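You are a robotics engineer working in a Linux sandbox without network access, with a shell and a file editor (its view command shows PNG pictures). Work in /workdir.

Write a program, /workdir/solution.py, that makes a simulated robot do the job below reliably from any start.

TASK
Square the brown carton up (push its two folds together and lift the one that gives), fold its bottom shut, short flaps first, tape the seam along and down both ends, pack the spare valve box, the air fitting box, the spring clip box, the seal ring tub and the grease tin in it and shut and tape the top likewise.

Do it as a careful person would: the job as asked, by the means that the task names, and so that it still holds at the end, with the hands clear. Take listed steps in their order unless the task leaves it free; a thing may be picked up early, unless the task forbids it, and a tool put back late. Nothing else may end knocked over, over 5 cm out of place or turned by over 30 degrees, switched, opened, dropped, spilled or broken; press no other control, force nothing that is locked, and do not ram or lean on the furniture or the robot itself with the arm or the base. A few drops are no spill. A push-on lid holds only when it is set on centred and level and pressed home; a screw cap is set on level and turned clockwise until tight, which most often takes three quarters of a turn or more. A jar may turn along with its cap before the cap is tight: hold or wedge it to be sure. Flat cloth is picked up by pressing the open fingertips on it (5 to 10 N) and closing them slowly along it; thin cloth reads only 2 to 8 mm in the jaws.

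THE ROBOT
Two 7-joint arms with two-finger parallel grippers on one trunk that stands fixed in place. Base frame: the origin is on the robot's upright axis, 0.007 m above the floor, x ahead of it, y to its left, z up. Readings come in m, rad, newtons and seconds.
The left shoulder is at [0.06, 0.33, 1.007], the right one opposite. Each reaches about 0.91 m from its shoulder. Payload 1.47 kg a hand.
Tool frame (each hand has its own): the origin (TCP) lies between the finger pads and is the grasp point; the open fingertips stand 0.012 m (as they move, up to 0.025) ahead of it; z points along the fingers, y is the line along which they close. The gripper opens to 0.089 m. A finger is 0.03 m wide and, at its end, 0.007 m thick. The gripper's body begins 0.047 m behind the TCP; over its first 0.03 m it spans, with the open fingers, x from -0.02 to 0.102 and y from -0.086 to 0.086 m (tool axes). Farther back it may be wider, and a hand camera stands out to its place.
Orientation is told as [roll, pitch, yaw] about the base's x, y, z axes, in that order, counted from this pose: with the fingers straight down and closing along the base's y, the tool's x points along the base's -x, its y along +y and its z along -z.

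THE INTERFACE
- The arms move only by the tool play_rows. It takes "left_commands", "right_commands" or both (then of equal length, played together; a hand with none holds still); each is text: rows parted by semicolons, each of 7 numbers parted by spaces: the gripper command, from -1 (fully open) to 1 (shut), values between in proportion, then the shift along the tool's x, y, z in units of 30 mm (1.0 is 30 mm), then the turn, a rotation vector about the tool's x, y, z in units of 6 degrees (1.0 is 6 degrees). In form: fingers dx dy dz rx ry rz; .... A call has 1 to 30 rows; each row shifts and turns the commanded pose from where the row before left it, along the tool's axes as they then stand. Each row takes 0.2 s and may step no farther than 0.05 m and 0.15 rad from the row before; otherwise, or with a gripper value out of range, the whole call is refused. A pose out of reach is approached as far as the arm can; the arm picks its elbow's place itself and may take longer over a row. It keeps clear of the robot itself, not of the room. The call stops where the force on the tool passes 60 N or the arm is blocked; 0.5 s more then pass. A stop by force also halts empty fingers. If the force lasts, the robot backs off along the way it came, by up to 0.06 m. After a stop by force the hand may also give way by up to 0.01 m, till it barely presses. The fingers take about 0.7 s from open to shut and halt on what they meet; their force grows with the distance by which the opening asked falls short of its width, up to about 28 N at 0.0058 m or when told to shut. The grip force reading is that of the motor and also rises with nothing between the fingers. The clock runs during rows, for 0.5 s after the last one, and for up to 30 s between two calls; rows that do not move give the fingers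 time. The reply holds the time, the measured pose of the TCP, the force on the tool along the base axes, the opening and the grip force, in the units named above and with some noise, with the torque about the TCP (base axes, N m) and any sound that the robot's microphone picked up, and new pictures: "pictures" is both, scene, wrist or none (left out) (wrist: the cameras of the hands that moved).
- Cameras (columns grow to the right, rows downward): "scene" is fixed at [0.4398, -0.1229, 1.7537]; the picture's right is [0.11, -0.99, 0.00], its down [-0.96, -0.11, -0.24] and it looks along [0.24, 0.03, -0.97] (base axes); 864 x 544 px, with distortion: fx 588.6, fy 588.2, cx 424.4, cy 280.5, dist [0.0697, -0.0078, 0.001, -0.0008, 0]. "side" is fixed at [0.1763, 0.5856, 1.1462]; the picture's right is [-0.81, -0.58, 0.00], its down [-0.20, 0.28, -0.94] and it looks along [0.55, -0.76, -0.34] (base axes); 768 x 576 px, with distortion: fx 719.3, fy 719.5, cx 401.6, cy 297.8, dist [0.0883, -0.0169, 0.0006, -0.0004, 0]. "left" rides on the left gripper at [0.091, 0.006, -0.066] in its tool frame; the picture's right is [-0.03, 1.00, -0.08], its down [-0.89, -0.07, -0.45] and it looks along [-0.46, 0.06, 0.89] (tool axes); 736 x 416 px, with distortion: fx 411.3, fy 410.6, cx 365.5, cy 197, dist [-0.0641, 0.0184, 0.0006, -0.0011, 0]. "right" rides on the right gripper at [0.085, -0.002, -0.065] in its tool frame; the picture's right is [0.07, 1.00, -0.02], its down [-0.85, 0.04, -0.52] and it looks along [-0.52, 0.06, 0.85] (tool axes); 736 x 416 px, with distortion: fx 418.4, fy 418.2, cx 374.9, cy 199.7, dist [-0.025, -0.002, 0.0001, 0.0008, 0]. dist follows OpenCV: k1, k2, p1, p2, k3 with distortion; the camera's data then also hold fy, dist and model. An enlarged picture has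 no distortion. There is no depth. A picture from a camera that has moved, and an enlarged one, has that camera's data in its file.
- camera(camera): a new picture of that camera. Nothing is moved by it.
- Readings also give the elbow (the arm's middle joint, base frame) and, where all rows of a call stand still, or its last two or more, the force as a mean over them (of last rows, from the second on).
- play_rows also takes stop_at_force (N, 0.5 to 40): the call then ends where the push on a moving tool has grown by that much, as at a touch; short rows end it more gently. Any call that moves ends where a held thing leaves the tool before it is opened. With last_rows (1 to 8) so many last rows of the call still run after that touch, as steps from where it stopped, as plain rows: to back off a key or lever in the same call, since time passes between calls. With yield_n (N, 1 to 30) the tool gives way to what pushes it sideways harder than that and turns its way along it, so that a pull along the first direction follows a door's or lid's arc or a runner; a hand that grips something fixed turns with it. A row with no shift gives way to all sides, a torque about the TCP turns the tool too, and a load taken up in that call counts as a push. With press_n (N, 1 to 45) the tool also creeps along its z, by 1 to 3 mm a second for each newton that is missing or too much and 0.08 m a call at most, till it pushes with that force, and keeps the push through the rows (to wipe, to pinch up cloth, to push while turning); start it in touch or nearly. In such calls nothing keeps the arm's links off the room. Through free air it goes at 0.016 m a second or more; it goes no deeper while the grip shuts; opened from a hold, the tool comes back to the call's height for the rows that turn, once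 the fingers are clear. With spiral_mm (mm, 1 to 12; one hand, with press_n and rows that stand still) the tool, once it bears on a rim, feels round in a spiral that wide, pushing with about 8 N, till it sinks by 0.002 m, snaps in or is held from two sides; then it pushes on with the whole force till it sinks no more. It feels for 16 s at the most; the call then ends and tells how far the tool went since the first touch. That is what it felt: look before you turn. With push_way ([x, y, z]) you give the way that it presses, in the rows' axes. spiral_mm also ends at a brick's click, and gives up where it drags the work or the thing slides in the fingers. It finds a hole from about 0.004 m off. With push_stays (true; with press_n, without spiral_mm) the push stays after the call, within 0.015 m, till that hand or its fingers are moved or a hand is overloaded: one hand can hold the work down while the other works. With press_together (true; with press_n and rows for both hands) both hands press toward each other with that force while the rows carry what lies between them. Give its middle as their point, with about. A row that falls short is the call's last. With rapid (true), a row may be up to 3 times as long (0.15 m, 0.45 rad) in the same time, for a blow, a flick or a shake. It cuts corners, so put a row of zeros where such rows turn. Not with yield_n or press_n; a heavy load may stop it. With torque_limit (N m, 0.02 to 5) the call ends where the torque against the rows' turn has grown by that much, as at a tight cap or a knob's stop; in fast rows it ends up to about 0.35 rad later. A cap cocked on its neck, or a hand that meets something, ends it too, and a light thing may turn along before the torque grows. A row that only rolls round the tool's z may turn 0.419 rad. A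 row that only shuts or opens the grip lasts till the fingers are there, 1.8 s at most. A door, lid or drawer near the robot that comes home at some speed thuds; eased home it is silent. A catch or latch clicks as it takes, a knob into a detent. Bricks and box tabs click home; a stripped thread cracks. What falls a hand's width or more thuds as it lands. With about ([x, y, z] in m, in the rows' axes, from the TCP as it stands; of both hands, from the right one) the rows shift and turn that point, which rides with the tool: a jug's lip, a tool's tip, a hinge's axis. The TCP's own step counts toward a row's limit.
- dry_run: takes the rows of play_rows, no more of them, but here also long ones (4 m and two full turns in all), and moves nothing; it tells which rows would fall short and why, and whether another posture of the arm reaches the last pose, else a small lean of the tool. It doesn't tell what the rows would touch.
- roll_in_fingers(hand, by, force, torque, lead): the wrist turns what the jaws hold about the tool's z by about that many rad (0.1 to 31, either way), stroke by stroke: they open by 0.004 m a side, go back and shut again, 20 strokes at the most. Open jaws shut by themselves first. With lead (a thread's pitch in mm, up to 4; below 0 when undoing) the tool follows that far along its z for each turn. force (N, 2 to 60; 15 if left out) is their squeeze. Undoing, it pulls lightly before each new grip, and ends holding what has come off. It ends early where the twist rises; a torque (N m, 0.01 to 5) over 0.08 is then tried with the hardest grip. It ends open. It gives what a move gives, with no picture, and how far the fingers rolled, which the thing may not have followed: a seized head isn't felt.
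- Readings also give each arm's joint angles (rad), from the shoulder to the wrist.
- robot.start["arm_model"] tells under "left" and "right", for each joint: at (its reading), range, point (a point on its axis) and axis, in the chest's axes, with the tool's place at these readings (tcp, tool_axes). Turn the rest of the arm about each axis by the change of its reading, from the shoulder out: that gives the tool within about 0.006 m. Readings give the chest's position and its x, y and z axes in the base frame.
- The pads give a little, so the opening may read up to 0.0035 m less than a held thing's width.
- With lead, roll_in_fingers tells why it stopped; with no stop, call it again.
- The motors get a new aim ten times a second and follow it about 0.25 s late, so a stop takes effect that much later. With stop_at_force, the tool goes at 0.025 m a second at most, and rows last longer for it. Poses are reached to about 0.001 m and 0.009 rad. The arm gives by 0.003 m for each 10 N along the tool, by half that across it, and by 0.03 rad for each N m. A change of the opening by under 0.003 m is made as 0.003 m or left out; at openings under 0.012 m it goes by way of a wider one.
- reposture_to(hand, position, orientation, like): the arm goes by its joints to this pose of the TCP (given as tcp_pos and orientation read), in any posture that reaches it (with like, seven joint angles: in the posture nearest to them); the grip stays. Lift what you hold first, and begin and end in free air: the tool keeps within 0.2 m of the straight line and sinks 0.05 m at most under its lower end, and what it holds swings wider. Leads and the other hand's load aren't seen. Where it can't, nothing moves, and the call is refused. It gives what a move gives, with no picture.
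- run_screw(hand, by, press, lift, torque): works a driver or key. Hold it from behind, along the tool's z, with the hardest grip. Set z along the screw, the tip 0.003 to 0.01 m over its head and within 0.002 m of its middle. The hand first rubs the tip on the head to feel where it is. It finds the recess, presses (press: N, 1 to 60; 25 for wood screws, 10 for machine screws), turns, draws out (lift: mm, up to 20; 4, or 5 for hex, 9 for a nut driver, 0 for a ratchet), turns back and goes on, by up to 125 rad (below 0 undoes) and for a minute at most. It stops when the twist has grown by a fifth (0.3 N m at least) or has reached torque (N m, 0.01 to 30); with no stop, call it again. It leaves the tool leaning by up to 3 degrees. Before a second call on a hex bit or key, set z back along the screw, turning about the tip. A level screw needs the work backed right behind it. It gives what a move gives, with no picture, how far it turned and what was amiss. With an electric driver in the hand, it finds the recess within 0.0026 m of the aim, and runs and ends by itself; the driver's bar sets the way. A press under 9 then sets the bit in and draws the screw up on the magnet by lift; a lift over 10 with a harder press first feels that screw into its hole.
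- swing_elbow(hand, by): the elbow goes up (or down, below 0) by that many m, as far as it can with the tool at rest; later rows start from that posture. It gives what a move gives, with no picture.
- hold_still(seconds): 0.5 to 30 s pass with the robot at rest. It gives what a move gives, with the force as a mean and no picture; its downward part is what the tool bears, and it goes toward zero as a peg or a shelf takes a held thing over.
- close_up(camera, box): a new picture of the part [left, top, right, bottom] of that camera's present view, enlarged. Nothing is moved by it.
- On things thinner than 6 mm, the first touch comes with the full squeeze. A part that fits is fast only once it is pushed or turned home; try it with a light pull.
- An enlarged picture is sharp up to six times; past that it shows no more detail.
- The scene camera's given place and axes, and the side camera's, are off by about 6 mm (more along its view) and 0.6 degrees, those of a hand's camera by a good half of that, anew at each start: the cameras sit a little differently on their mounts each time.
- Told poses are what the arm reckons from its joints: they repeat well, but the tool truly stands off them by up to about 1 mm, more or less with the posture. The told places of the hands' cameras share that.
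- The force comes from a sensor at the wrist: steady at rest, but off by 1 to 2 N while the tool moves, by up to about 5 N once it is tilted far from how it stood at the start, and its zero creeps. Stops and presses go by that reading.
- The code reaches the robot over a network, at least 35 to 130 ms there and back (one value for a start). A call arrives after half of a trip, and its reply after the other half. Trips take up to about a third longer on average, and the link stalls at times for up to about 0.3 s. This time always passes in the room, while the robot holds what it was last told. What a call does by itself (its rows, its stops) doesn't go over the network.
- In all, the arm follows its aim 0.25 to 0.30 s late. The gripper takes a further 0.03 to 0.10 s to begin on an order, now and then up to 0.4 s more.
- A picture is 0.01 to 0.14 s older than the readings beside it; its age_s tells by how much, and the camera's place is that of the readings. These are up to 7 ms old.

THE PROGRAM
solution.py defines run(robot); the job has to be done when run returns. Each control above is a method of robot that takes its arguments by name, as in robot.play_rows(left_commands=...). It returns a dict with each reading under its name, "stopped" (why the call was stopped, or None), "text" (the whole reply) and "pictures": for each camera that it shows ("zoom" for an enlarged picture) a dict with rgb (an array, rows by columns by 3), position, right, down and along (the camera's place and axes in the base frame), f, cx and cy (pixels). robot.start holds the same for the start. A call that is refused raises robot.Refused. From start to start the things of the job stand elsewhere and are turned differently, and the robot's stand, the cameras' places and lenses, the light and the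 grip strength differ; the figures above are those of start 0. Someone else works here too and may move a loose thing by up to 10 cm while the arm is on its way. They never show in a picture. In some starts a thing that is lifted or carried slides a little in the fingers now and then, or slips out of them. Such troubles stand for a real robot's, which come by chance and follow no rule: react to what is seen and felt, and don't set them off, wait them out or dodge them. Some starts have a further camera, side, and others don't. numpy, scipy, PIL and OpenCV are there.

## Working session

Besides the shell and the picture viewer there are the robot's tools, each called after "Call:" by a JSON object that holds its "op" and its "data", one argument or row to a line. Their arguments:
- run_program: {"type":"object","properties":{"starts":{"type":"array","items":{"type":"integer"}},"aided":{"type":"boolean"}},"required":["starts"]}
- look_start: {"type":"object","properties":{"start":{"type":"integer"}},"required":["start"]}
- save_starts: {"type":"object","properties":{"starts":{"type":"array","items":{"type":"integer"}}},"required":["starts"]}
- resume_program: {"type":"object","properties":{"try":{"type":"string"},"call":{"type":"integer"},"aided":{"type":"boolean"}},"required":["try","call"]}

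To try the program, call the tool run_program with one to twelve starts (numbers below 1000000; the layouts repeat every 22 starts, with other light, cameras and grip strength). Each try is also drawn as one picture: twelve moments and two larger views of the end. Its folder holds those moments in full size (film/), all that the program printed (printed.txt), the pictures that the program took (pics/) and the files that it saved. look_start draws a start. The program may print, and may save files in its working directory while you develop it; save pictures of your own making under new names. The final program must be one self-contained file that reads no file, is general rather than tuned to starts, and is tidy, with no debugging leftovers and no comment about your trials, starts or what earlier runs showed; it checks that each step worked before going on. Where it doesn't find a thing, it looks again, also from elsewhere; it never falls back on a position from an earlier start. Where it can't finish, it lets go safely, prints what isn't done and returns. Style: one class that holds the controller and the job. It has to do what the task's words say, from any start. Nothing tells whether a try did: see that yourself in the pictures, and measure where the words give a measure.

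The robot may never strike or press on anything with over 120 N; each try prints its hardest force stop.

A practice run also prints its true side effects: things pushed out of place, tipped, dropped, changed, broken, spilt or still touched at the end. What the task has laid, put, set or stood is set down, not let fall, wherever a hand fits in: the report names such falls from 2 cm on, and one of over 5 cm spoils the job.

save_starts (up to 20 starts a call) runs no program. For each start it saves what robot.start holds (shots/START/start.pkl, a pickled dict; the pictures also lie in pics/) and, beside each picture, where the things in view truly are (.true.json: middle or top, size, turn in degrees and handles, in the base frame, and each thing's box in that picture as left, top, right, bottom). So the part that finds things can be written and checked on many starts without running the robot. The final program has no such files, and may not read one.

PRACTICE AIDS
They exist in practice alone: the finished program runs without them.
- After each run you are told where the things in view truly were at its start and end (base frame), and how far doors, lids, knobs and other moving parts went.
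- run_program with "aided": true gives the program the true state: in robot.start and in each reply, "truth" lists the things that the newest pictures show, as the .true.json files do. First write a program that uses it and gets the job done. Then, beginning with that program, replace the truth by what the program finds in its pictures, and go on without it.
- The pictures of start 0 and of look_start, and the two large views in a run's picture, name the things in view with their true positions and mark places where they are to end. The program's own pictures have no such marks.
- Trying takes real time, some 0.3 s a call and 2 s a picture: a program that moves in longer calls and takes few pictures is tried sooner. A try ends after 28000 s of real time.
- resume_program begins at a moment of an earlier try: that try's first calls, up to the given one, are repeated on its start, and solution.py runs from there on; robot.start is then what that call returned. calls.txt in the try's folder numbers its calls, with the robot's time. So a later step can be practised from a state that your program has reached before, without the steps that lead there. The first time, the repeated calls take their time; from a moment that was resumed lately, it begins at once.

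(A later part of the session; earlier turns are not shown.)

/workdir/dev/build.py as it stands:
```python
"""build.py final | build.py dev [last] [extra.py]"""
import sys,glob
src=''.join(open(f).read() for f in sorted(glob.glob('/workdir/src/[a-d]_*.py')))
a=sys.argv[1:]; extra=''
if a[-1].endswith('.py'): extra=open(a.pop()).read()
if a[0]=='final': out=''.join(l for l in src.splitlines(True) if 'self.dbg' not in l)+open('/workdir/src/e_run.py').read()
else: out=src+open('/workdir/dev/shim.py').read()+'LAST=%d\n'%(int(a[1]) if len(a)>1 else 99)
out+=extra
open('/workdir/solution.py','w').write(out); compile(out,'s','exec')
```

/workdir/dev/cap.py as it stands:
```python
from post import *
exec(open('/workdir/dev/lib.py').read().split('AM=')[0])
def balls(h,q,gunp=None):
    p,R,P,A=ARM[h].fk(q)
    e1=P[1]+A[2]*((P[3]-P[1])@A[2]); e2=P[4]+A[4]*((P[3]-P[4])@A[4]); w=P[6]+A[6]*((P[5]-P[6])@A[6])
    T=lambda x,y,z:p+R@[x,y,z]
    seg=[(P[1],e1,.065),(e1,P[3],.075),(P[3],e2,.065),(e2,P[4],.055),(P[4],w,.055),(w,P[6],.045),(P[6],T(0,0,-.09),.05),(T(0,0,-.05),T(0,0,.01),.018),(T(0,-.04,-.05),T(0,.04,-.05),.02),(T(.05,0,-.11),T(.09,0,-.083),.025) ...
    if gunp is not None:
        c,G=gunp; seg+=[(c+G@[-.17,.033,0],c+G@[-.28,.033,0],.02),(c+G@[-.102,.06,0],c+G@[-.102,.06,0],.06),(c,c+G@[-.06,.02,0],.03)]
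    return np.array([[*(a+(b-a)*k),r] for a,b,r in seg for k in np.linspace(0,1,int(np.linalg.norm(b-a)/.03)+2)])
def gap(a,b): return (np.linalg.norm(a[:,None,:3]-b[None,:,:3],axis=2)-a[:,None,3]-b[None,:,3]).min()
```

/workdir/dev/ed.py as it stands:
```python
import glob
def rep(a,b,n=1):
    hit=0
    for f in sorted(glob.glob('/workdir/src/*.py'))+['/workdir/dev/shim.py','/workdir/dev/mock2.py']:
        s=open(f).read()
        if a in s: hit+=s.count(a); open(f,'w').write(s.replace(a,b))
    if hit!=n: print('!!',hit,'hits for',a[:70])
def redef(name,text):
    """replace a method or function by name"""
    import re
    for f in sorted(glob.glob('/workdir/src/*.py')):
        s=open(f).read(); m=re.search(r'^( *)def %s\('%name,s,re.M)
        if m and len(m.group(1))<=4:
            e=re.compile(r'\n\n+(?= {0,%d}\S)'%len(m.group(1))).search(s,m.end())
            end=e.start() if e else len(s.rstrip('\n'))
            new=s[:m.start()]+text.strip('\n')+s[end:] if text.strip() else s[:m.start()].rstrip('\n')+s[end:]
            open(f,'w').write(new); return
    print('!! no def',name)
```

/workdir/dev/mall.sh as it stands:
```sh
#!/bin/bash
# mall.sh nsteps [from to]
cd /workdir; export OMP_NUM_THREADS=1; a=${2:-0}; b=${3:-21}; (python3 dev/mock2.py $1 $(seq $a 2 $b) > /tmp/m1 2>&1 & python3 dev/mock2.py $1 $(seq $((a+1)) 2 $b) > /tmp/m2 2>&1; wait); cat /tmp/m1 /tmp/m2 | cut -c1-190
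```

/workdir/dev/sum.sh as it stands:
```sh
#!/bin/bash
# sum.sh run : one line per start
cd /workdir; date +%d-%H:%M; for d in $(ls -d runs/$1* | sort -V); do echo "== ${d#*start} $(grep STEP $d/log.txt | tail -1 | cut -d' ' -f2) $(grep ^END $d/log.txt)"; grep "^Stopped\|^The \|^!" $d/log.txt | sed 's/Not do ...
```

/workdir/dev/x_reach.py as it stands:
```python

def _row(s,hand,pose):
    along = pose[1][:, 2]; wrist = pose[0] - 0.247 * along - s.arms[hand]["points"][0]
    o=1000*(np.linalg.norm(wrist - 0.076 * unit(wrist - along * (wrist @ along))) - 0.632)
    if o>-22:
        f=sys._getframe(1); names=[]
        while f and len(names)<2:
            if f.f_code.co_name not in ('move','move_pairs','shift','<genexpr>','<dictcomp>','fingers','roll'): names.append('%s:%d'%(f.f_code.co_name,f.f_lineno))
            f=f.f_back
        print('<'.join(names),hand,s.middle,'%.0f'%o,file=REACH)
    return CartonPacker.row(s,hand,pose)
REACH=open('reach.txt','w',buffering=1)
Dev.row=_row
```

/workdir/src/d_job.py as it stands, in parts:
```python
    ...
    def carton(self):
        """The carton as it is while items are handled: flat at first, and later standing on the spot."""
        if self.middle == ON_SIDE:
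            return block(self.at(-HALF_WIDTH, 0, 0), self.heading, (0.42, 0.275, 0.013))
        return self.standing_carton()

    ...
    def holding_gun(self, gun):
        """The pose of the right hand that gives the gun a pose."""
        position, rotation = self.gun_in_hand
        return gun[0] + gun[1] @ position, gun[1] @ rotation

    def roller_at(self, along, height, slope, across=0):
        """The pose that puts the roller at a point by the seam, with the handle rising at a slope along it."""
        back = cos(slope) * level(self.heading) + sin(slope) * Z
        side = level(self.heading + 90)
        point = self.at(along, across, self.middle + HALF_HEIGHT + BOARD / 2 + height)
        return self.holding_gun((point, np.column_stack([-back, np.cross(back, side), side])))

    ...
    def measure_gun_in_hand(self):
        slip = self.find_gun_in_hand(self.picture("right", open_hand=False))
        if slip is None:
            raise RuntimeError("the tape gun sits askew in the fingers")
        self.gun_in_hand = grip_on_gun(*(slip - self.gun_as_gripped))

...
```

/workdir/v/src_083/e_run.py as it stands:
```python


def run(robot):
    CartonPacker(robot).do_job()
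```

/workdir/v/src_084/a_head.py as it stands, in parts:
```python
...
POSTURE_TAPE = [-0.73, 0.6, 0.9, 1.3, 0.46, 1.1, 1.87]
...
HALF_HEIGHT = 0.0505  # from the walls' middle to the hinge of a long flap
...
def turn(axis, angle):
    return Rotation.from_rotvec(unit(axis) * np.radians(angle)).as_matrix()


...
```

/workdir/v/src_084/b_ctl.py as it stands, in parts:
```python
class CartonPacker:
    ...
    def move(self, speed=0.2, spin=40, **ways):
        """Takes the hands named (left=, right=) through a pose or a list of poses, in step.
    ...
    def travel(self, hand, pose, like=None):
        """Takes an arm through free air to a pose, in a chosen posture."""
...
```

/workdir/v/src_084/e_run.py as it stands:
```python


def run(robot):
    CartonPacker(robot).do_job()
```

```bash
cd /workdir && python3 - <<'E'
import sys; sys.path.insert(0,'dev')
from ed import *
redef('raise_gun','''
    def raise_gun(self):
        """Turns the held gun upright, with its roller low over the free table, and takes it beside the carton."""
        tipped = [(np.array([self.spot[0] + x, y, self.table + 0.075]), turn(Z, twist) @ turn(Y, slope))
                  for x, y, twist, slope in ((0.1, -0.53, -15, 20), (0.05, -0.52, -70, 50))]
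        upright = self.roller_at(-0.19, 0.07 - self.middle - HALF_HEIGHT, 81, -0.26)
        self.move(right=[*map(self.holding_gun, tipped), upright])
        self.travel("right", self.roller_at(-0.17, -0.02, 81, -0.18), POSTURE_TAPE)
        self.measure_gun_in_hand()
''')
E
python3 dev/mock4.py 2>&1 | sed 's/pullgun //g' | awk 'NR<7 || $1==17 || $1==10' | cut -c1-160
python3 - <<'E'
import sys; sys.path.insert(0,'/workdir/dev')
from ed import *
redef('raise_gun','''
    def raise_gun(self):
        """Turns the held gun upright, with its roller low over the free table, and takes it beside the carton."""
        tipped = np.array([self.spot[0] + 0.1, -0.52, self.table + 0.085]), turn(Z, -10) @ turn(Y, 30)
        upright = self.roller_at(-0.19, 0.07 - self.middle - HALF_HEIGHT, 81, -0.26)
        self.move(right=[self.holding_gun(tipped), upright])
        self.travel("right", self.roller_at(-0.17, -0.02, 81, -0.18), POSTURE_TAPE)
        self.measure_gun_in_hand()
''')
E
python3 dev/mock4.py 2>&1 | sed 's/pullgun //g' | awk 'NR<7 || $1==17 || $1==10' | cut -c1-160
```

```text
0 h-19 t7.7 [0.018 0.121] 0.22 [0.056 0.039] [-0.4  0.3  0.   1.8  1.   1.1  1.1] [-0.7  0.   1.  -0.1 -0.4 -0.2  0.4]
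0 h-19 t7.7 [0.018 0.121] 0.22 [0.031 0.045] [-0.4  0.3  0.   1.8  1.   1.1  1.1] [-0.7  0.1  1.   0.1 -0.4 -0.4  0.3]
1 h19 t8.1 [0.018 0.121] 0.32 [0.054 0.041] [-0.2  0.3 -0.2  1.8  1.1  1.   1.2] [-0.8  0.1  1.1 -0.1 -0.5 -0.2  0.5]
1 h19 t8.1 [0.018 0.121] 0.32 [0.021 0.037] [-0.2  0.3 -0.2  1.8  1.1  1.   1.2] [-0.8  0.2  1.2  0.  -0.4 -0.4  0.3]
2 h-35 t7.9 [0.018 0.11 ] 0.16 [0.055 0.041] [-0.6  0.2  0.2  1.8  1.   1.1  1.1] [-0.6  0.   0.8 -0.1 -0.3 -0.1  0.4]
2 h-35 t7.9 [0.018 0.11 ] 0.16 [0.04  0.042] [-0.6  0.2  0.2  1.8  1.   1.1  1.1] [-0.6  0.1  0.9  0.1 -0.3 -0.3  0.2]
10 h25 t8.1 [0.018 0.121] 0.33 [0.053 0.039] [-0.2  0.3 -0.2  1.8  1.1  1.1  1.1] [-0.8  0.1  1.2 -0.1 -0.5 -0.2  0.5]
10 h25 t8.1 [0.018 0.121] 0.33 [0.02 0.04] [-0.2  0.3 -0.2  1.8  1.1  1.1  1.1] [-0.8  0.1  1.2  0.  -0.4 -0.4  0.3]
17 h20 t8.1 [0.018 0.121] 0.29 [0.05  0.043] [-0.1  0.3 -0.2  1.8  1.2  1.   1.1] [-0.8  0.1  1.2 -0.1 -0.5 -0.2  0.5]
17 h20 t8.1 [0.018 0.121] 0.29 [0.013 0.042] [-0.1  0.3 -0.2  1.8  1.2  1.   1.1] [-0.8  0.2  1.2  0.  -0.5 -0.4  0.4]
0 h-19 t7.5 [0.025 0.121] 0.22 [0.057 0.039] [-0.4  0.3  0.1  1.8  1.   1.1  1.1] [-0.6  0.   0.9 -0.1 -0.4 -0.2  0.4]
0 h-19 t7.5 [0.025 0.121] 0.22 [0.032 0.045] [-0.4  0.3  0.1  1.8  1.   1.1  1.1] [-0.6  0.1  1.   0.1 -0.4 -0.4  0.3]
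1 h19 t7.9 [0.025 0.121] 0.32 [0.054 0.041] [-0.2  0.3 -0.1  1.8  1.1  1.   1.2] [-0.8  0.1  1.1 -0.1 -0.5 -0.2  0.5]
1 h19 t7.9 [0.025 0.121] 0.32 [0.022 0.037] [-0.2  0.3 -0.1  1.8  1.1  1.   1.2] [-0.8  0.2  1.1  0.  -0.4 -0.4  0.3]
2 h-35 t7.7 [0.025 0.121] 0.17 [0.055 0.041] [-0.6  0.2  0.2  1.8  1.   1.1  1.1] [-0.6  0.   0.9 -0.1 -0.3 -0.1  0.4]
2 h-35 t7.7 [0.025 0.121] 0.17 [0.039 0.042] [-0.6  0.2  0.2  1.8  1.   1.1  1.1] [-0.6  0.1  0.9  0.1 -0.3 -0.3  0.2]
10 h25 t7.9 [0.025 0.121] 0.33 [0.054 0.039] [-0.2  0.3 -0.1  1.8  1.1  1.1  1.1] [-0.8  0.1  1.1 -0.1 -0.5 -0.2  0.5]
10 h25 t7.9 [0.025 0.121] 0.33 [0.022 0.04 ] [-0.2  0.3 -0.1  1.8  1.1  1.1  1.1] [-0.8  0.1  1.1  0.  -0.4 -0.4  0.3]
17 h20 t7.7 [0.025 0.121] 0.29 [0.055 0.043] [-0.2  0.3 -0.2  1.8  1.1  1.   1.1] [-0.8  0.1  1.1 -0.1 -0.5 -0.2  0.5]
17 h20 t7.7 [0.025 0.121] 0.29 [0.019 0.042] [-0.2  0.3 -0.2  1.8  1.1  1.   1.1] [-0.8  0.2  1.2  0.  -0.5 -0.4  0.4]
```

```bash
cd /workdir && python3 dev/build.py dev 99 dev/x_reach.py && grep -n "carrying_pose" src/*.py dev/shim.py dev/x_reach.py; dev/mall.sh 10 0 5
```

```text
pull valve 0.08 clasp (0, 0)    !jump left 2 [ 1.8   0.07 -0.99  2.23  1.05  0.01 -0.98] [ 1.43 -0.09 -0.69  2.33  0.16  0.01 -0.23]
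   !jump left 2 [ 1.97 -0.07 -1.26  2.56 -0.06 -0.26 -0.05] [ 2.5  -0.07 -1.79  2.56 -0.04 -0.31 -0.06]
0 ok t 670 cpu 1 parks 3 0.016 0.02 left fold_short_flaps:1499<fold_shut:1472<<module>:63
pull ring 0.09 clasp (-0.04, 0) clasp (0, 0)    !jump left 1 [ 0.81  0.11  0.07  2.22  0.9  -0.1  -0.84] [ 0.91  0.01 -0.1   2.3   0.36 -0.04 -0.34]
   !jump left 3 [ 0.74  0.1  -0.09  2.37 -0.48 -0.23  0.39] [ 0.58  0.01  0.31  2.35  0.78 -0.12 -0.71]
2 ok t 709 cpu 2 parks 4 0.016 0.45
clasp (-0.04, -0.04) clasp (0, 0)    !jump left 1 [ 1.28  0.13 -0.44  2.16  1.31 -0.01 -1.23] [ 1.36  0.01 -0.55  2.27  0.71 -0.02 -0.69]
   !jump left 2 [ 1.36  0.01 -0.55  2.27  0.71 -0.02 -0.69] [ 1.18 -0.09 -0.44  2.31  0.19  0.04 -0.24]
   !jump left 3 [ 2.13 -0.05 -1.44  2.56 -0.16 -0.28  0.06] [ 2.66 -0.09 -1.91  2.57  0.07 -0.33 -0.15]
4 ok t 653 cpu 1 parks 3 0.016 0.02 left fold_short_flaps:1499<fold_shut:1472<<module>:63
clasp (-0.04, -0.04) clasp (0, 0) 1 ok t 665 cpu 1 parks 4 0.016 0.02 right lay_strip:1781<tape_seam:1808<<module>:63
pull clip 0.14 clasp (0, 0)    !jump left 1 [ 1.08  0.11 -0.22  2.18  1.14 -0.05 -1.07] [ 1.15  0.   -0.35  2.29  0.53 -0.03 -0.52]
   !jump left 3 [ 0.89  0.13 -0.37  2.25 -1.19 -0.25  1.05] [-0.79  0.12  1.39  2.3  -1.06 -0.08  0.84]
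3 ok t 688 cpu 1 parks 4 0.016 0.46
clasp (0, 0)     right hand out of reach row 5 err 0.007 q [ 0.68  0.07 -0.16  2.15 -0.55  0.02  3.03]
5 FAIL tape the top a pose was out of reach ['tape_seam:1808', 'lay_strip:1780', 'roll_on_seam:56', 'roll:59'] t 585 cpu 2 parks 3 0.016 0.02 right lay_strip:1781<tape_seam:1808<<module>:63
```

Call:
{"op": "run_program", "data": {
  "starts": [329,331,324,321,314,247,237,205,200,189]
}}

```text
start 329: the program ran to its end; ended at 905 s after 467 calls; force stops 0; side effects: none; picture: runs/085_start329/film.png
truly, at the start (base frame, m): brown carton middle [0.648, -0.148, 0.768], turned -73.0 degrees; spare valve box middle [0.602, 0.223, 0.784], turned -33.0 degrees; brown carton inside top [0.606, -0.161, 0.855], turned -73.0 degrees; air fitting box middle [0.606, 0.088, 0.782], turned -83.0 degrees; spring clip box middle [0.729, 0.058, 0.78], turned 135.0 degrees; seal ring tub middle [0.723, 0.229, 0.787], turned 143.0 degrees; grease tin middle [0.773, 0.165, 0.783], turned -178.0 degrees; brown carton left bottom flap middle [0.552, -0.141, 0.775], turned to 0.0 degrees (shut 90.0, open 0.0); brown carton front bottom flap middle [0.559, -0.175, 0.768], turned to 0.0 degrees (shut 90.0, open 0.0); brown carton left wall middle [0.638, -0.115, 0.775], turned to 2.0 degrees (shut 90.0, open 0.0); brown carton back bottom flap middle [0.607, -0.338, 0.778], turned to 0.0 degrees (shut 90.0, open 0.0); brown carton right bottom flap middle [0.621, -0.371, 0.771], turned to -0.0 degrees (shut 90.0, open 0.0); brown carton left top flap middle [0.725, -0.089, 0.775], turned to 0.0 degrees (shut 90.0, open 0.0); brown carton back wall middle [0.697, -0.311, 0.778], turned to 178.0 degrees (shut 90.0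, open 0.0); brown carton front top flap middle [0.738, -0.122, 0.768], turned to 0.0 degrees (shut 90.0, open 0.0); brown carton right wall middle [0.707, -0.345, 0.771], turned to 2.0 degrees (shut 90.0, open 0.0)
truly, at the end (base frame, m): brown carton middle [0.665, -0.012, 0.819], turned -29.0 degrees; spare valve box middle [0.539, -0.114, 0.791], turned -29.0 degrees; brown carton inside top [0.622, -0.088, 0.774], turned -29.0 degrees; air fitting box middle [0.685, -0.096, 0.789], turned 9.0 degrees; spring clip box middle [0.633, -0.165, 0.788], turned 153.0 degrees; seal ring tub middle [0.61, -0.079, 0.793], turned 149.0 degrees; grease tin middle [0.573, -0.032, 0.791], turned 123.0 degrees
truly, parts that move: brown carton left bottom flap turns from 90 (shut) to 0 (open) degrees: 0 at the start, 0 to 99.1 on the way, 89.7 at the end; brown carton front bottom flap turns from 90 (shut) to 0 (open) degrees: 0 at the start, -0.3 to 90.3 on the way, 90 at the end; brown carton left wall turns from 90 (shut) to 0 (open) degrees: 2 at the start, 2 to 103.1 on the way, 89.6 at the end; brown carton back bottom flap turns from 90 (shut) to 0 (open) degrees: 0 at the start, 0 to 90.3 on the way, 90 at the end; brown carton right bottom flap turns from 90 (shut) to 0 (open) degrees: -0 at the start, -0 to 98 on the way, 89.7 at the end; brown carton left top flap turns from 90 (shut) to 0 (open) degrees: 0 at the start, 0 to 98.4 on the way, 90 at the end; brown carton back wall turns from 90 (shut) to 0 (open) degrees: 178 at the start, 45 to 178 on the way, 90.4 at the end; brown carton front top flap turns from 90 (shut) to 0 (open) degrees: 0 at the start, -1.2 to 90.3 on the way, 90.3 at the end

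start 331: the program ran to its end; ended at 906 s after 495 calls; force stops 0; side effects: none; picture: runs/085_start331/film.png
truly, at the start (base frame, m): brown carton middle [0.677, -0.207, 0.77], turned -86.0 degrees; spare valve box middle [0.874, 0.18, 0.786], turned -32.0 degrees; brown carton inside top [0.632, -0.21, 0.857], turned -86.0 degrees; air fitting box middle [0.596, 0.119, 0.784], turned 115.0 degrees; spring clip box middle [0.73, 0.128, 0.783], turned -167.0 degrees; seal ring tub middle [0.687, 0.294, 0.789], turned 78.0 degrees; grease tin middle [0.593, 0.012, 0.785], turned 86.0 degrees; brown carton left bottom flap middle [0.585, -0.178, 0.777], turned to 0.0 degrees (shut 90.0, open 0.0); brown carton front bottom flap middle [0.583, -0.213, 0.77], turned to -0.0 degrees (shut 90.0, open 0.0); brown carton back bottom flap middle [0.595, -0.382, 0.78], turned to 0.0 degrees (shut 90.0, open 0.0); brown carton left wall middle [0.674, -0.172, 0.777], turned to 2.0 degrees (shut 90.0, open 0.0); brown carton right bottom flap middle [0.601, -0.417, 0.773], turned to -0.0 degrees (shut 90.0, open 0.0); brown carton back wall middle [0.688, -0.376, 0.78], turned to 178.0 degrees (shut 90.0, open 0.0); brown carton left top flap middle [0.764, -0.165, 0.777], turned to 0.0 degrees (shut 90.0, open 0.0); brown carton front top flap middle [0.77, -0.2, 0.77], turned to -0.0 degrees (shut 90.0, open 0.0)
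truly, at the end (base frame, m): brown carton middle [0.713, 0.02, 0.821], turned -32.0 degrees; spare valve box middle [0.582, -0.073, 0.793], turned -31.0 degrees; brown carton inside top [0.666, -0.053, 0.776], turned -32.0 degrees; air fitting box middle [0.73, -0.057, 0.791], turned -174.0 degrees; spring clip box middle [0.674, -0.128, 0.79], turned 152.0 degrees; seal ring tub middle [0.651, -0.039, 0.795], turned 61.0 degrees; grease tin middle [0.616, 0.011, 0.792], turned 45.0 degrees
truly, parts that move: brown carton left bottom flap turns from 90 (shut) to 0 (open) degrees: 0 at the start, 0 to 98.9 on the way, 89.7 at the end; brown carton front bottom flap turns from 90 (shut) to 0 (open) degrees: -0 at the start, -0.1 to 90.3 on the way, 90 at the end; brown carton back bottom flap turns from 90 (shut) to 0 (open) degrees: 0 at the start, 0 to 90.3 on the way, 90 at the end; brown carton left wall turns from 90 (shut) to 0 (open) degrees: 2 at the start, 2 to 135 on the way, 90.7 at the end; brown carton right bottom flap turns from 90 (shut) to 0 (open) degrees: -0 at the start, -0 to 97.1 on the way, 89.7 at the end; brown carton back wall turns from 90 (shut) to 0 (open) degrees: 178 at the start, 45 to 178 on the way, 89.3 at the end; brown carton left top flap turns from 90 (shut) to 0 (open) degrees: 0 at the start, 0 to 98.8 on the way, 90 at the end; brown carton front top flap turns from 90 (shut) to 0 (open) degrees: -0 at the start, -1.1 to 90.3 on the way, 90.3 at the end

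start 324: the program ran to its end; ended at 942 s after 500 calls; force stops 0; side effects: none; picture: runs/085_start324/film.png
truly, at the start (base frame, m): brown carton middle [0.65, -0.215, 0.768], turned -99.0 degrees; spare valve box middle [0.695, -0.022, 0.784], turned -60.0 degrees; brown carton inside top [0.606, -0.208, 0.855], turned -99.0 degrees; air fitting box middle [0.644, 0.098, 0.782], turned -106.0 degrees; spring clip box middle [0.57, -0.013, 0.781], turned -172.0 degrees; seal ring tub middle [0.802, -0.025, 0.787], turned -97.0 degrees; grease tin middle [0.829, 0.146, 0.784], turned -102.0 degrees; brown carton back bottom flap middle [0.53, -0.368, 0.778], turned to 0.0 degrees (shut 90.0, open 0.0); brown carton right bottom flap middle [0.528, -0.403, 0.771], turned to -0.0 degrees (shut 90.0, open 0.0); brown carton back wall middle [0.622, -0.383, 0.778], turned to 178.0 degrees (shut 90.0, open 0.0); brown carton front bottom flap middle [0.558, -0.2, 0.768], turned to 0.0 degrees (shut 90.0, open 0.0); brown carton left bottom flap middle [0.567, -0.166, 0.775], turned to 0.0 degrees (shut 90.0, open 0.0); brown carton left wall middle [0.656, -0.181, 0.775], turned to 2.0 degrees (shut 90.0, open 0.0); brown carton back top flap middle [0.715, -0.398, 0.778], turned to 0.0 degrees (shut 90.0, open 0.0); brown carton front top flap middle [0.743, -0.231, 0.768], turned to 0.0 degrees (shut 90.0, open 0.0); brown carton left top flap middle [0.745, -0.195, 0.775], turned to 0.0 degrees (shut 90.0, open 0.0)
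truly, at the end (base frame, m): brown carton middle [0.685, 0.017, 0.819], turned -30.0 degrees; spare valve box middle [0.559, -0.084, 0.791], turned -30.0 degrees; brown carton inside top [0.642, -0.059, 0.774], turned -30.0 degrees; air fitting box middle [0.705, -0.063, 0.79], turned 9.0 degrees; spring clip box middle [0.652, -0.134, 0.788], turned 153.0 degrees; seal ring tub middle [0.627, -0.047, 0.793], turned -60.0 degrees; grease tin middle [0.592, 0.001, 0.791], turned -158.0 degrees
truly, parts that move: brown carton back bottom flap turns from 90 (shut) to 0 (open) degrees: 0 at the start, 0 to 90.3 on the way, 90 at the end; brown carton right bottom flap turns from 90 (shut) to 0 (open) degrees: -0 at the start, -0 to 96.9 on the way, 89.7 at the end; brown carton back wall turns from 90 (shut) to 0 (open) degrees: 178 at the start, 45.1 to 178 on the way, 89.7 at the end; brown carton front bottom flap turns from 90 (shut) to 0 (open) degrees: 0 at the start, -0.1 to 90.3 on the way, 90 at the end; brown carton left bottom flap turns from 90 (shut) to 0 (open) degrees: 0 at the start, 0 to 98.1 on the way, 89.7 at the end; brown carton left wall turns from 90 (shut) to 0 (open) degrees: 2 at the start, 2 to 134.9 on the way, 90.3 at the end; brown carton back top flap turns from 90 (shut) to 0 (open) degrees: 0 at the start, 0 to 90.3 on the way, 90.2 at the end; brown carton front top flap turns from 90 (shut) to 0 (open) degrees: 0 at the start, -0.8 to 90.3 on the way, 90.3 at the end

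start 321: the program ran to its end; ended at 949 s after 511 calls; force stops 0; side effects: none; picture: runs/085_start321/film.png
truly, at the start (base frame, m): brown carton middle [0.645, -0.269, 0.762], turned -89.0 degrees; spare valve box middle [0.644, -0.073, 0.779], turned -14.0 degrees; brown carton inside top [0.6, -0.27, 0.849], turned -89.0 degrees; air fitting box middle [0.718, 0.164, 0.777], turned -171.0 degrees; spring clip box middle [0.594, 0.036, 0.775], turned -144.0 degrees; seal ring tub middle [0.539, -0.107, 0.781], turned -43.0 degrees; grease tin middle [0.712, 0.035, 0.777], turned 114.0 degrees; brown carton back bottom flap middle [0.555, -0.441, 0.772], turned to 0.0 degrees (shut 90.0, open 0.0); brown carton front bottom flap middle [0.551, -0.271, 0.762], turned to 0.0 degrees (shut 90.0, open 0.0); brown carton right bottom flap middle [0.56, -0.476, 0.765], turned to -0.0 degrees (shut 90.0, open 0.0); brown carton left bottom flap middle [0.554, -0.236, 0.769], turned to 0.0 degrees (shut 90.0, open 0.0); brown carton back wall middle [0.649, -0.439, 0.772], turned to 178.0 degrees (shut 90.0, open 0.0); brown carton right wall middle [0.65, -0.474, 0.765], turned to 2.0 degrees (shut 90.0, open 0.0); brown carton left wall middle [0.644, -0.234, 0.769], turned to 2.0 degrees (shut 90.0, open 0.0); brown carton back top flap middle [0.743, -0.436, 0.772], turned to 0.0 degrees (shut 90.0, open 0.0); brown carton right top flap middle [0.74, -0.472, 0.765], turned to -0.0 degrees (shut 90.0, open 0.0)
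truly, at the end (base frame, m): brown carton middle [0.675, -0.014, 0.813], turned -29.0 degrees; spare valve box middle [0.55, -0.116, 0.786], turned -29.0 degrees; brown carton inside top [0.633, -0.09, 0.768], turned -29.0 degrees; spring clip box middle [0.646, -0.165, 0.782], turned 156.0 degrees; seal ring tub middle [0.618, -0.08, 0.786], turned -89.0 degrees; grease tin middle [0.578, -0.029, 0.784], turned 70.0 degrees
truly, parts that move: brown carton back bottom flap turns from 90 (shut) to 0 (open) degrees: 0 at the start, 0 to 90.3 on the way, 90 at the end; brown carton front bottom flap turns from 90 (shut) to 0 (open) degrees: 0 at the start, 0 to 90.3 on the way, 90 at the end; brown carton right bottom flap turns from 90 (shut) to 0 (open) degrees: -0 at the start, -0 to 97 on the way, 89.7 at the end; brown carton left bottom flap turns from 90 (shut) to 0 (open) degrees: 0 at the start, 0 to 98.5 on the way, 89.7 at the end; brown carton back wall turns from 90 (shut) to 0 (open) degrees: 178 at the start, 45 to 178 on the way, 89.1 at the end; brown carton right wall turns from 90 (shut) to 0 (open) degrees: 2 at the start, 2 to 135 on the way, 90.9 at the end; brown carton left wall turns from 90 (shut) to 0 (open) degrees: 2 at the start, 2 to 109.1 on the way, 90.9 at the end; brown carton back top flap turns from 90 (shut) to 0 (open) degrees: 0 at the start, -0.1 to 90.3 on the way, 90.2 at the end

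start 314: the program ran to its end; ended at 1039 s after 579 calls; force stops 0; side effects: none; picture: runs/085_start314/film.png
truly, at the start (base frame, m): brown carton middle [0.625, -0.194, 0.76], turned -90.0 degrees; spare valve box middle [0.842, 0.072, 0.777], turned 94.0 degrees; brown carton inside top [0.58, -0.194, 0.846], turned -90.0 degrees; air fitting box middle [0.707, 0.04, 0.775], turned -87.0 degrees; spring clip box middle [0.549, 0.004, 0.773], turned -69.0 degrees; seal ring tub middle [0.748, 0.195, 0.777], turned -81.0 degrees; grease tin middle [0.588, 0.253, 0.774], turned -77.0 degrees; brown carton back bottom flap middle [0.532, -0.365, 0.769], turned to 0.0 degrees (shut 90.0, open 0.0); brown carton front bottom flap middle [0.531, -0.195, 0.76], turned to 0.0 degrees (shut 90.0, open 0.0); brown carton left bottom flap middle [0.535, -0.16, 0.767], turned to 0.0 degrees (shut 90.0, open 0.0); brown carton right bottom flap middle [0.536, -0.4, 0.763], turned to -0.0 degrees (shut 90.0, open 0.0); brown carton back wall middle [0.626, -0.364, 0.769], turned to 178.0 degrees (shut 90.0, open 0.0); brown carton left wall middle [0.625, -0.159, 0.767], turned to 2.0 degrees (shut 90.0, open 0.0); brown carton right wall middle [0.626, -0.399, 0.763], turned to 2.0 degrees (shut 90.0, open 0.0); brown carton back top flap middle [0.72, -0.363, 0.769], turned to 0.0 degrees (shut 90.0, open 0.0); brown carton front top flap middle [0.719, -0.193, 0.76], turned to 0.0 degrees (shut 90.0, open 0.0)
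truly, at the end (base frame, m): brown carton middle [0.658, -0.019, 0.81], turned -29.0 degrees
truly, parts that move: brown carton back bottom flap turns from 90 (shut) to 0 (open) degrees: 0 at the start, 0 to 90.3 on the way, 90 at the end; brown carton front bottom flap turns from 90 (shut) to 0 (open) degrees: 0 at the start, -0.2 to 90.3 on the way, 90 at the end; brown carton left bottom flap turns from 90 (shut) to 0 (open) degrees: 0 at the start, 0 to 97.9 on the way, 89.7 at the end; brown carton right bottom flap turns from 90 (shut) to 0 (open) degrees: -0 at the start, -0 to 97.3 on the way, 89.7 at the end; brown carton back wall turns from 90 (shut) to 0 (open) degrees: 178 at the start, 45 to 178 on the way, 90.1 at the end; brown carton left wall turns from 90 (shut) to 0 (open) degrees: 2 at the start, 2 to 135 on the way, 89.9 at the end; brown carton right wall turns from 90 (shut) to 0 (open) degrees: 2 at the start, 2 to 135 on the way, 89.9 at the end; brown carton back top flap turns from 90 (shut) to 0 (open) degrees: 0 at the start, 0 to 90.3 on the way, 90.2 at the end

start 247: the program ran to its end; ended at 985 s after 534 calls; force stops 0; side effects: none; picture: runs/085_start247/film.png
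truly, at the start (base frame, m): brown carton middle [0.663, -0.175, 0.756], turned -91.0 degrees; spare valve box middle [0.772, 0.034, 0.773], turned -79.0 degrees; brown carton inside top [0.619, -0.174, 0.842], turned -91.0 degrees; air fitting box middle [0.633, 0.183, 0.771], turned 152.0 degrees; spring clip box middle [0.743, 0.247, 0.769], turned 14.0 degrees; seal ring tub middle [0.865, 0.065, 0.774], turned -72.0 degrees; grease tin middle [0.669, 0.041, 0.771], turned 139.0 degrees; brown carton back bottom flap middle [0.565, -0.343, 0.765], turned to 0.0 degrees (shut 90.0, open 0.0); brown carton front bottom flap middle [0.569, -0.173, 0.756], turned to 0.0 degrees (shut 90.0, open 0.0); brown carton left bottom flap middle [0.574, -0.138, 0.762], turned to 0.0 degrees (shut 90.0, open 0.0); brown carton right bottom flap middle [0.568, -0.378, 0.759], turned to -0.0 degrees (shut 90.0, open 0.0); brown carton back wall middle [0.659, -0.345, 0.765], turned to 178.0 degrees (shut 90.0, open 0.0); brown carton left wall middle [0.664, -0.14, 0.762], turned to 2.0 degrees (shut 90.0, open 0.0)
truly, at the end (base frame, m): brown carton middle [0.743, 0.018, 0.806], turned -38.0 degrees; spare valve box middle [0.606, -0.063, 0.78], turned -38.0 degrees; brown carton inside top [0.69, -0.05, 0.762], turned -38.0 degrees; air fitting box middle [0.751, -0.064, 0.778], turned -180.0 degrees; spring clip box middle [0.691, -0.127, 0.776], turned -34.0 degrees; seal ring tub middle [0.676, -0.039, 0.783], turned -58.0 degrees; grease tin middle [0.648, 0.013, 0.778], turned 86.0 degrees
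truly, parts that move: brown carton back bottom flap turns from 90 (shut) to 0 (open) degrees: 0 at the start, 0 to 90.3 on the way, 90 at the end; brown carton front bottom flap turns from 90 (shut) to 0 (open) degrees: 0 at the start, -0.1 to 90.3 on the way, 90 at the end; brown carton left bottom flap turns from 90 (shut) to 0 (open) degrees: 0 at the start, 0 to 97.2 on the way, 89.7 at the end; brown carton right bottom flap turns from 90 (shut) to 0 (open) degrees: -0 at the start, -0 to 95.8 on the way, 89.7 at the end; brown carton back wall turns from 90 (shut) to 0 (open) degrees: 178 at the start, 45.7 to 178 on the way, 90.3 at the end; brown carton left wall turns from 90 (shut) to 0 (open) degrees: 2 at the start, 2 to 108.8 on the way, 89.7 at the end; brown carton right wall turns from 90 (shut) to 0 (open) degrees: 2 at the start, 2 to 134.3 on the way, 89.7 at the end; brown carton right top flap turns from 90 (shut) to 0 (open) degrees: -0 at the start, -0 to 96 on the way, 90 at the end

start 237: the program ran to its end; ended at 958 s after 508 calls; force stops 0; side effects: none; picture: runs/085_start237/film.png
truly, at the start (base frame, m): brown carton middle [0.634, -0.149, 0.754], turned -82.0 degrees; spare valve box middle [0.877, 0.168, 0.771], turned 166.0 degrees; brown carton inside top [0.59, -0.155, 0.841], turned -82.0 degrees; air fitting box middle [0.695, 0.201, 0.769], turned 160.0 degrees; spring clip box middle [0.766, 0.058, 0.767], turned -122.0 degrees; seal ring tub middle [0.581, 0.172, 0.773], turned -144.0 degrees; grease tin middle [0.591, 0.039, 0.768], turned 158.0 degrees; brown carton left bottom flap middle [0.54, -0.127, 0.761], turned to 0.0 degrees (shut 90.0, open 0.0); brown carton front bottom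 flap middle [0.541, -0.162, 0.754], turned to 0.0 degrees (shut 90.0, open 0.0); brown carton back bottom flap middle [0.564, -0.33, 0.764], turned to 0.0 degrees (shut 90.0, open 0.0); brown carton left wall middle [0.629, -0.115, 0.761], turned to 2.0 degrees (shut 90.0, open 0.0); brown carton right bottom flap middle [0.572, -0.365, 0.757], turned to -0.0 degrees (shut 90.0, open 0.0); brown carton back wall middle [0.657, -0.318, 0.764], turned to 178.0 degrees (shut 90.0, open 0.0); brown carton left top flap middle [0.718, -0.103, 0.761], turned to 0.0 degrees (shut 90.0, open 0.0); brown carton right wall middle [0.661, -0.353, 0.757], turned to 2.0 degrees (shut 90.0, open 0.0); brown carton front top flap middle [0.727, -0.137, 0.754], turned to 0.0 degrees (shut 90.0, open 0.0)
truly, at the end (base frame, m): brown carton middle [0.713, 0.021, 0.804], turned -34.0 degrees; spare valve box middle [0.583, -0.071, 0.778], turned 146.0 degrees; brown carton inside top [0.665, -0.051, 0.76], turned -34.0 degrees; air fitting box middle [0.728, -0.059, 0.776], turned -175.0 degrees; spring clip box middle [0.672, -0.125, 0.774], turned 150.0 degrees; seal ring tub middle [0.652, -0.042, 0.778], turned -119.0 degrees; grease tin middle [0.618, 0.016, 0.775], turned 116.0 degrees
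truly, parts that move: brown carton left bottom flap turns from 90 (shut) to 0 (open) degrees: 0 at the start, 0 to 98.3 on the way, 89.7 at the end; brown carton front bottom flap turns from 90 (shut) to 0 (open) degrees: 0 at the start, 0 to 90.3 on the way, 90 at the end; brown carton back bottom flap turns from 90 (shut) to 0 (open) degrees: 0 at the start, 0 to 90.3 on the way, 90 at the end; brown carton left wall turns from 90 (shut) to 0 (open) degrees: 2 at the start, 2 to 109.5 on the way, 89.8 at the end; brown carton right bottom flap turns from 90 (shut) to 0 (open) degrees: -0 at the start, -0 to 96.2 on the way, 89.7 at the end; brown carton back wall turns from 90 (shut) to 0 (open) degrees: 178 at the start, 45 to 178 on the way, 90.2 at the end; brown carton left top flap turns from 90 (shut) to 0 (open) degrees: 0 at the start, 0 to 98.9 on the way, 90 at the end; brown carton right wall turns from 90 (shut) to 0 (open) degrees: 2 at the start, 2 to 135 on the way, 89.8 at the end

start 205: the program ran to its end; ended at 957 s after 498 calls; force stops 0; side effects: none; picture: runs/085_start205/film.png
truly, at the start (base frame, m): brown carton middle [0.712, -0.241, 0.765], turned -97.0 degrees; spare valve box middle [0.673, -0.025, 0.782], turned -178.0 degrees; brown carton inside top [0.668, -0.236, 0.852], turned -97.0 degrees; air fitting box middle [0.713, 0.207, 0.78], turned -108.0 degrees; spring clip box middle [0.542, 0.076, 0.778], turned 14.0 degrees; seal ring tub middle [0.535, -0.073, 0.784], turned -45.0 degrees; grease tin middle [0.806, 0.129, 0.78], turned -159.0 degrees; brown carton left bottom flap middle [0.627, -0.196, 0.772], turned to 0.0 degrees (shut 90.0, open 0.0); brown carton front bottom flap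 middle [0.619, -0.23, 0.765], turned to 0.0 degrees (shut 90.0, open 0.0)
truly, at the end (base frame, m): brown carton middle [0.663, -0.017, 0.816], turned -30.0 degrees; spare valve box middle [0.539, -0.118, 0.789], turned 151.0 degrees; brown carton inside top [0.62, -0.092, 0.771], turned -30.0 degrees; air fitting box middle [0.684, -0.097, 0.787], turned -171.0 degrees; spring clip box middle [0.633, -0.167, 0.785], turned -26.0 degrees; seal ring tub middle [0.608, -0.082, 0.789], turned 6.0 degrees; grease tin middle [0.57, -0.034, 0.787], turned 146.0 degrees
truly, parts that move: brown carton left bottom flap turns from 90 (shut) to 0 (open) degrees: 0 at the start, 0 to 98.8 on the way, 89.7 at the end; brown carton front bottom flap turns from 90 (shut) to 0 (open) degrees: 0 at the start, -0.8 to 90.3 on the way, 90 at the end; brown carton right bottom flap turns from 90 (shut) to 0 (open) degrees: -0 at the start, -0.1 to 97 on the way, 89.7 at the end; brown carton back bottom flap turns from 90 (shut) to 0 (open) degrees: 0 at the start, 0 to 90.3 on the way, 90 at the end; brown carton back wall turns from 90 (shut) to 0 (open) degrees: 178 at the start, 45 to 178 on the way, 90.1 at the end; brown carton right wall turns from 90 (shut) to 0 (open) degrees: 2 at the start, 2 to 102.5 on the way, 89.9 at the end; brown carton back top flap turns from 90 (shut) to 0 (open) degrees: 0 at the start, -0.1 to 90.3 on the way, 90.2 at the end; brown carton right top flap turns from 90 (shut) to 0 (open) degrees: -0 at the start, -0 to 96.8 on the way, 90 at the end

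start 200: the program ran to its end; ended at 964 s after 509 calls; force stops 0; side effects: none; picture: runs/085_start200/film.png
truly, at the start (base frame, m): brown carton middle [0.66, -0.237, 0.765], turned -94.0 degrees; spare valve box middle [0.551, 0.01, 0.783], turned -131.0 degrees; brown carton inside top [0.615, -0.234, 0.852], turned -94.0 degrees; air fitting box middle [0.663, -0.015, 0.781], turned -88.0 degrees; spring clip box middle [0.615, 0.2, 0.779], turned 6.0 degrees; seal ring tub middle [0.836, -0.066, 0.783], turned -170.0 degrees; grease tin middle [0.792, 0.031, 0.78], turned 94.0 degrees; brown carton back bottom flap middle [0.555, -0.4, 0.775], turned to 0.0 degrees (shut 90.0, open 0.0); brown carton right bottom flap middle [0.556, -0.435, 0.768], turned to -0.0 degrees (shut 90.0, open 0.0); brown carton front bottom flap middle [0.566, -0.23, 0.765], turned to -0.0 degrees (shut 90.0, open 0.0); brown carton left bottom flap middle [0.573, -0.196, 0.772], turned to 0.0 degrees (shut 90.0, open 0.0); brown carton back wall middle [0.648, -0.406, 0.775], turned to 178.0 degrees (shut 90.0, open 0.0); brown carton right wall middle [0.646, -0.442, 0.768], turned to 2.0 degrees (shut 90.0, open 0.0); brown carton left wall middle [0.662, -0.202, 0.772], turned to 2.0 degrees (shut 90.0, open 0.0); brown carton back top flap middle [0.742, -0.413, 0.775], turned to 0.0 degrees (shut 90.0, open 0.0); brown carton right top flap middle [0.736, -0.448, 0.768], turned to -0.0 degrees (shut 90.0, open 0.0)
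truly, at the end (base frame, m): brown carton middle [0.664, -0.021, 0.816], turned -29.0 degrees; spare valve box middle [0.543, -0.121, 0.79], turned 150.0 degrees; brown carton inside top [0.622, -0.097, 0.771], turned -29.0 degrees; air fitting box middle [0.685, -0.101, 0.788], turned 9.0 degrees; spring clip box middle [0.632, -0.169, 0.786], turned -26.0 degrees; seal ring tub middle [0.609, -0.085, 0.788], turned -112.0 degrees; grease tin middle [0.571, -0.038, 0.787], turned 46.0 degrees
truly, parts that move: brown carton back bottom flap turns from 90 (shut) to 0 (open) degrees: 0 at the start, 0 to 90.3 on the way, 90 at the end; brown carton right bottom flap turns from 90 (shut) to 0 (open) degrees: -0 at the start, -0 to 96.3 on the way, 89.7 at the end; brown carton front bottom flap turns from 90 (shut) to 0 (open) degrees: -0 at the start, -0.1 to 90.3 on the way, 90 at the end; brown carton left bottom flap turns from 90 (shut) to 0 (open) degrees: 0 at the start, 0 to 98 on the way, 89.7 at the end; brown carton back wall turns from 90 (shut) to 0 (open) degrees: 178 at the start, 45 to 178 on the way, 89.3 at the end; brown carton right wall turns from 90 (shut) to 0 (open) degrees: 2 at the start, 2 to 135 on the way, 90.7 at the end; brown carton left wall turns from 90 (shut) to 0 (open) degrees: 2 at the start, 2 to 135 on the way, 90.7 at the end; brown carton back top flap turns from 90 (shut) to 0 (open) degrees: 0 at the start, -0.2 to 90.3 on the way, 90.2 at the end

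start 189: the program ran to its end; ended at 210 s after 148 calls; force stops 0; side effects: none; picture: runs/085_start189/film.png
truly, at the start (base frame, m): brown carton middle [0.645, -0.269, 0.762], turned -89.0 degrees; spare valve box middle [0.644, -0.073, 0.779], turned -14.0 degrees; brown carton inside top [0.6, -0.27, 0.849], turned -89.0 degrees; air fitting box middle [0.718, 0.164, 0.777], turned -171.0 degrees; spring clip box middle [0.594, 0.036, 0.775], turned -144.0 degrees; seal ring tub middle [0.539, -0.107, 0.781], turned -43.0 degrees; grease tin middle [0.712, 0.035, 0.777], turned 114.0 degrees; brown carton left bottom flap middle [0.554, -0.236, 0.769], turned to 0.0 degrees (shut 90.0, open 0.0); brown carton front bottom flap middle [0.551, -0.271, 0.762], turned to 0.0 degrees (shut 90.0, open 0.0); brown carton back bottom flap middle [0.555, -0.441, 0.772], turned to 0.0 degrees (shut 90.0, open 0.0); brown carton left wall middle [0.644, -0.234, 0.769], turned to 2.0 degrees (shut 90.0, open 0.0); brown carton back wall middle [0.649, -0.439, 0.772], turned to 178.0 degrees (shut 90.0, open 0.0)
truly, at the end (base frame, m): brown carton middle [0.645, -0.269, 0.762], turned -89.0 degrees; spare valve box middle [0.644, -0.073, 0.779], turned -14.0 degrees; brown carton inside top [0.6, -0.27, 0.849], turned -89.0 degrees; air fitting box middle [0.718, 0.164, 0.777], turned -171.0 degrees; spring clip box middle [0.762, 0.304, 0.775], turned 178.0 degrees; seal ring tub middle [0.845, 0.236, 0.784], turned 87.0 degrees; grease tin middle [0.712, 0.035, 0.777], turned 114.0 degrees
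truly, parts that move: brown carton left bottom flap turns from 90 (shut) to 0 (open) degrees: 0 at the start, 0 to 0 on the way, 0 at the end; brown carton front bottom flap turns from 90 (shut) to 0 (open) degrees: 0 at the start, 0 to 0 on the way, 0 at the end; brown carton back bottom flap turns from 90 (shut) to 0 (open) degrees: 0 at the start, 0 to 0 on the way, 0 at the end; brown carton left wall turns from 90 (shut) to 0 (open) degrees: 2 at the start, 2 to 2 on the way, 2 at the end; brown carton back wall turns from 90 (shut) to 0 (open) degrees: 178 at the start, 178 to 178 on the way, 178 at the end; brown carton back top flap turns from 90 (shut) to 0 (open) degrees: 0 at the start, 0 to 0 on the way, 0 at the end; brown carton front top flap turns from 90 (shut) to 0 (open) degrees: 0 at the start, 0 to 0 on the way, 0 at the end; brown carton left top flap turns from 90 (shut) to 0 (open) degrees: 0 at the start, 0 to 0 on the way, 0 at the end
```

```bash
cd /workdir && dev/sum.sh 085 2>&1 | head -120; echo ----; cat runs/085_start189/log.txt | tail -40; cat runs/085_start189/printed.txt
```

```text
05-10:33
== 189 1 
! 55 what the left hand held has slipped out park:1229<put_aside:1131<rearrange:1104
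! 71 not found: seal ring tub look_for_items:886<make_room:1093
! 84 not found: seal ring tub look_for_items:886<make_room:1093
! 97 not found: seal ring tub look_for_items:886<make_room:1093
! 133 not found: seal ring tub look_for_items:886<make_room:1093
! 146 not found: seal ring tub look_for_items:886<make_room:1093
Stopped: not found: seal ring tub. 
== 200 9 END 509 t 964
== 205 9 END 498 t 957
== 237 9 END 508 t 958
== 247 9 END 534 t 984
! 81 what the left hand held has slipped out park:1229<put_aside:1131<rearrange:1104
== 314 9 END 579 t 1039
! 109 what the left hand held has slipped out pick:1191<put_aside:1130<rearrange:1104
! 368 an item was not felt between the fingers grip:1208<pick:1190<pack_item:1841
! 498 the tape gun sits askew in the fingers measure_gun_in_hand:1618<raise_gun:1754<tape_seam:1807
== 321 9 END 511 t 949
! 56 an item was not felt between the fingers grip:1208<pick:1190<put_aside:1130
== 324 9 END 500 t 942
== 329 9 END 467 t 905
== 331 9 END 495 t 906
----
  65 no seal ring tub
  67 no seal ring tub
  69 no seal ring tub
  71 no seal ring tub
! 71 not found: seal ring tub look_for_items:886<make_room:1093
  74 no seal ring tub
  76 no seal ring tub
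  78 no seal ring tub
  80 no seal ring tub
  82 no seal ring tub
  84 no seal ring tub
! 84 not found: seal ring tub look_for_items:886<make_room:1093
  87 no seal ring tub
  89 no seal ring tub
  91 no seal ring tub
  93 no seal ring tub
  95 no seal ring tub
  97 no seal ring tub
! 97 not found: seal ring tub look_for_items:886<make_room:1093
  100 no seal ring tub
  102 no seal ring tub
  104 no seal ring tub
  106 no seal ring tub
  108 no seal ring tub
  110 no seal ring tub
  123 no seal ring tub
  125 no seal ring tub
  127 no seal ring tub
  129 no seal ring tub
  131 no seal ring tub
  133 no seal ring tub
! 133 not found: seal ring tub look_for_items:886<make_room:1093
  136 no seal ring tub
  138 no seal ring tub
  140 no seal ring tub
  142 no seal ring tub
  144 no seal ring tub
  146 no seal ring tub
! 146 not found: seal ring tub look_for_items:886<make_room:1093
Stopped: not found: seal ring tub. Not done: make room; square the carton up; fold the bottom shut; tape the bottom; stand it upright; pack the items; fold the top shut; tape the top; put the tape gun back
```

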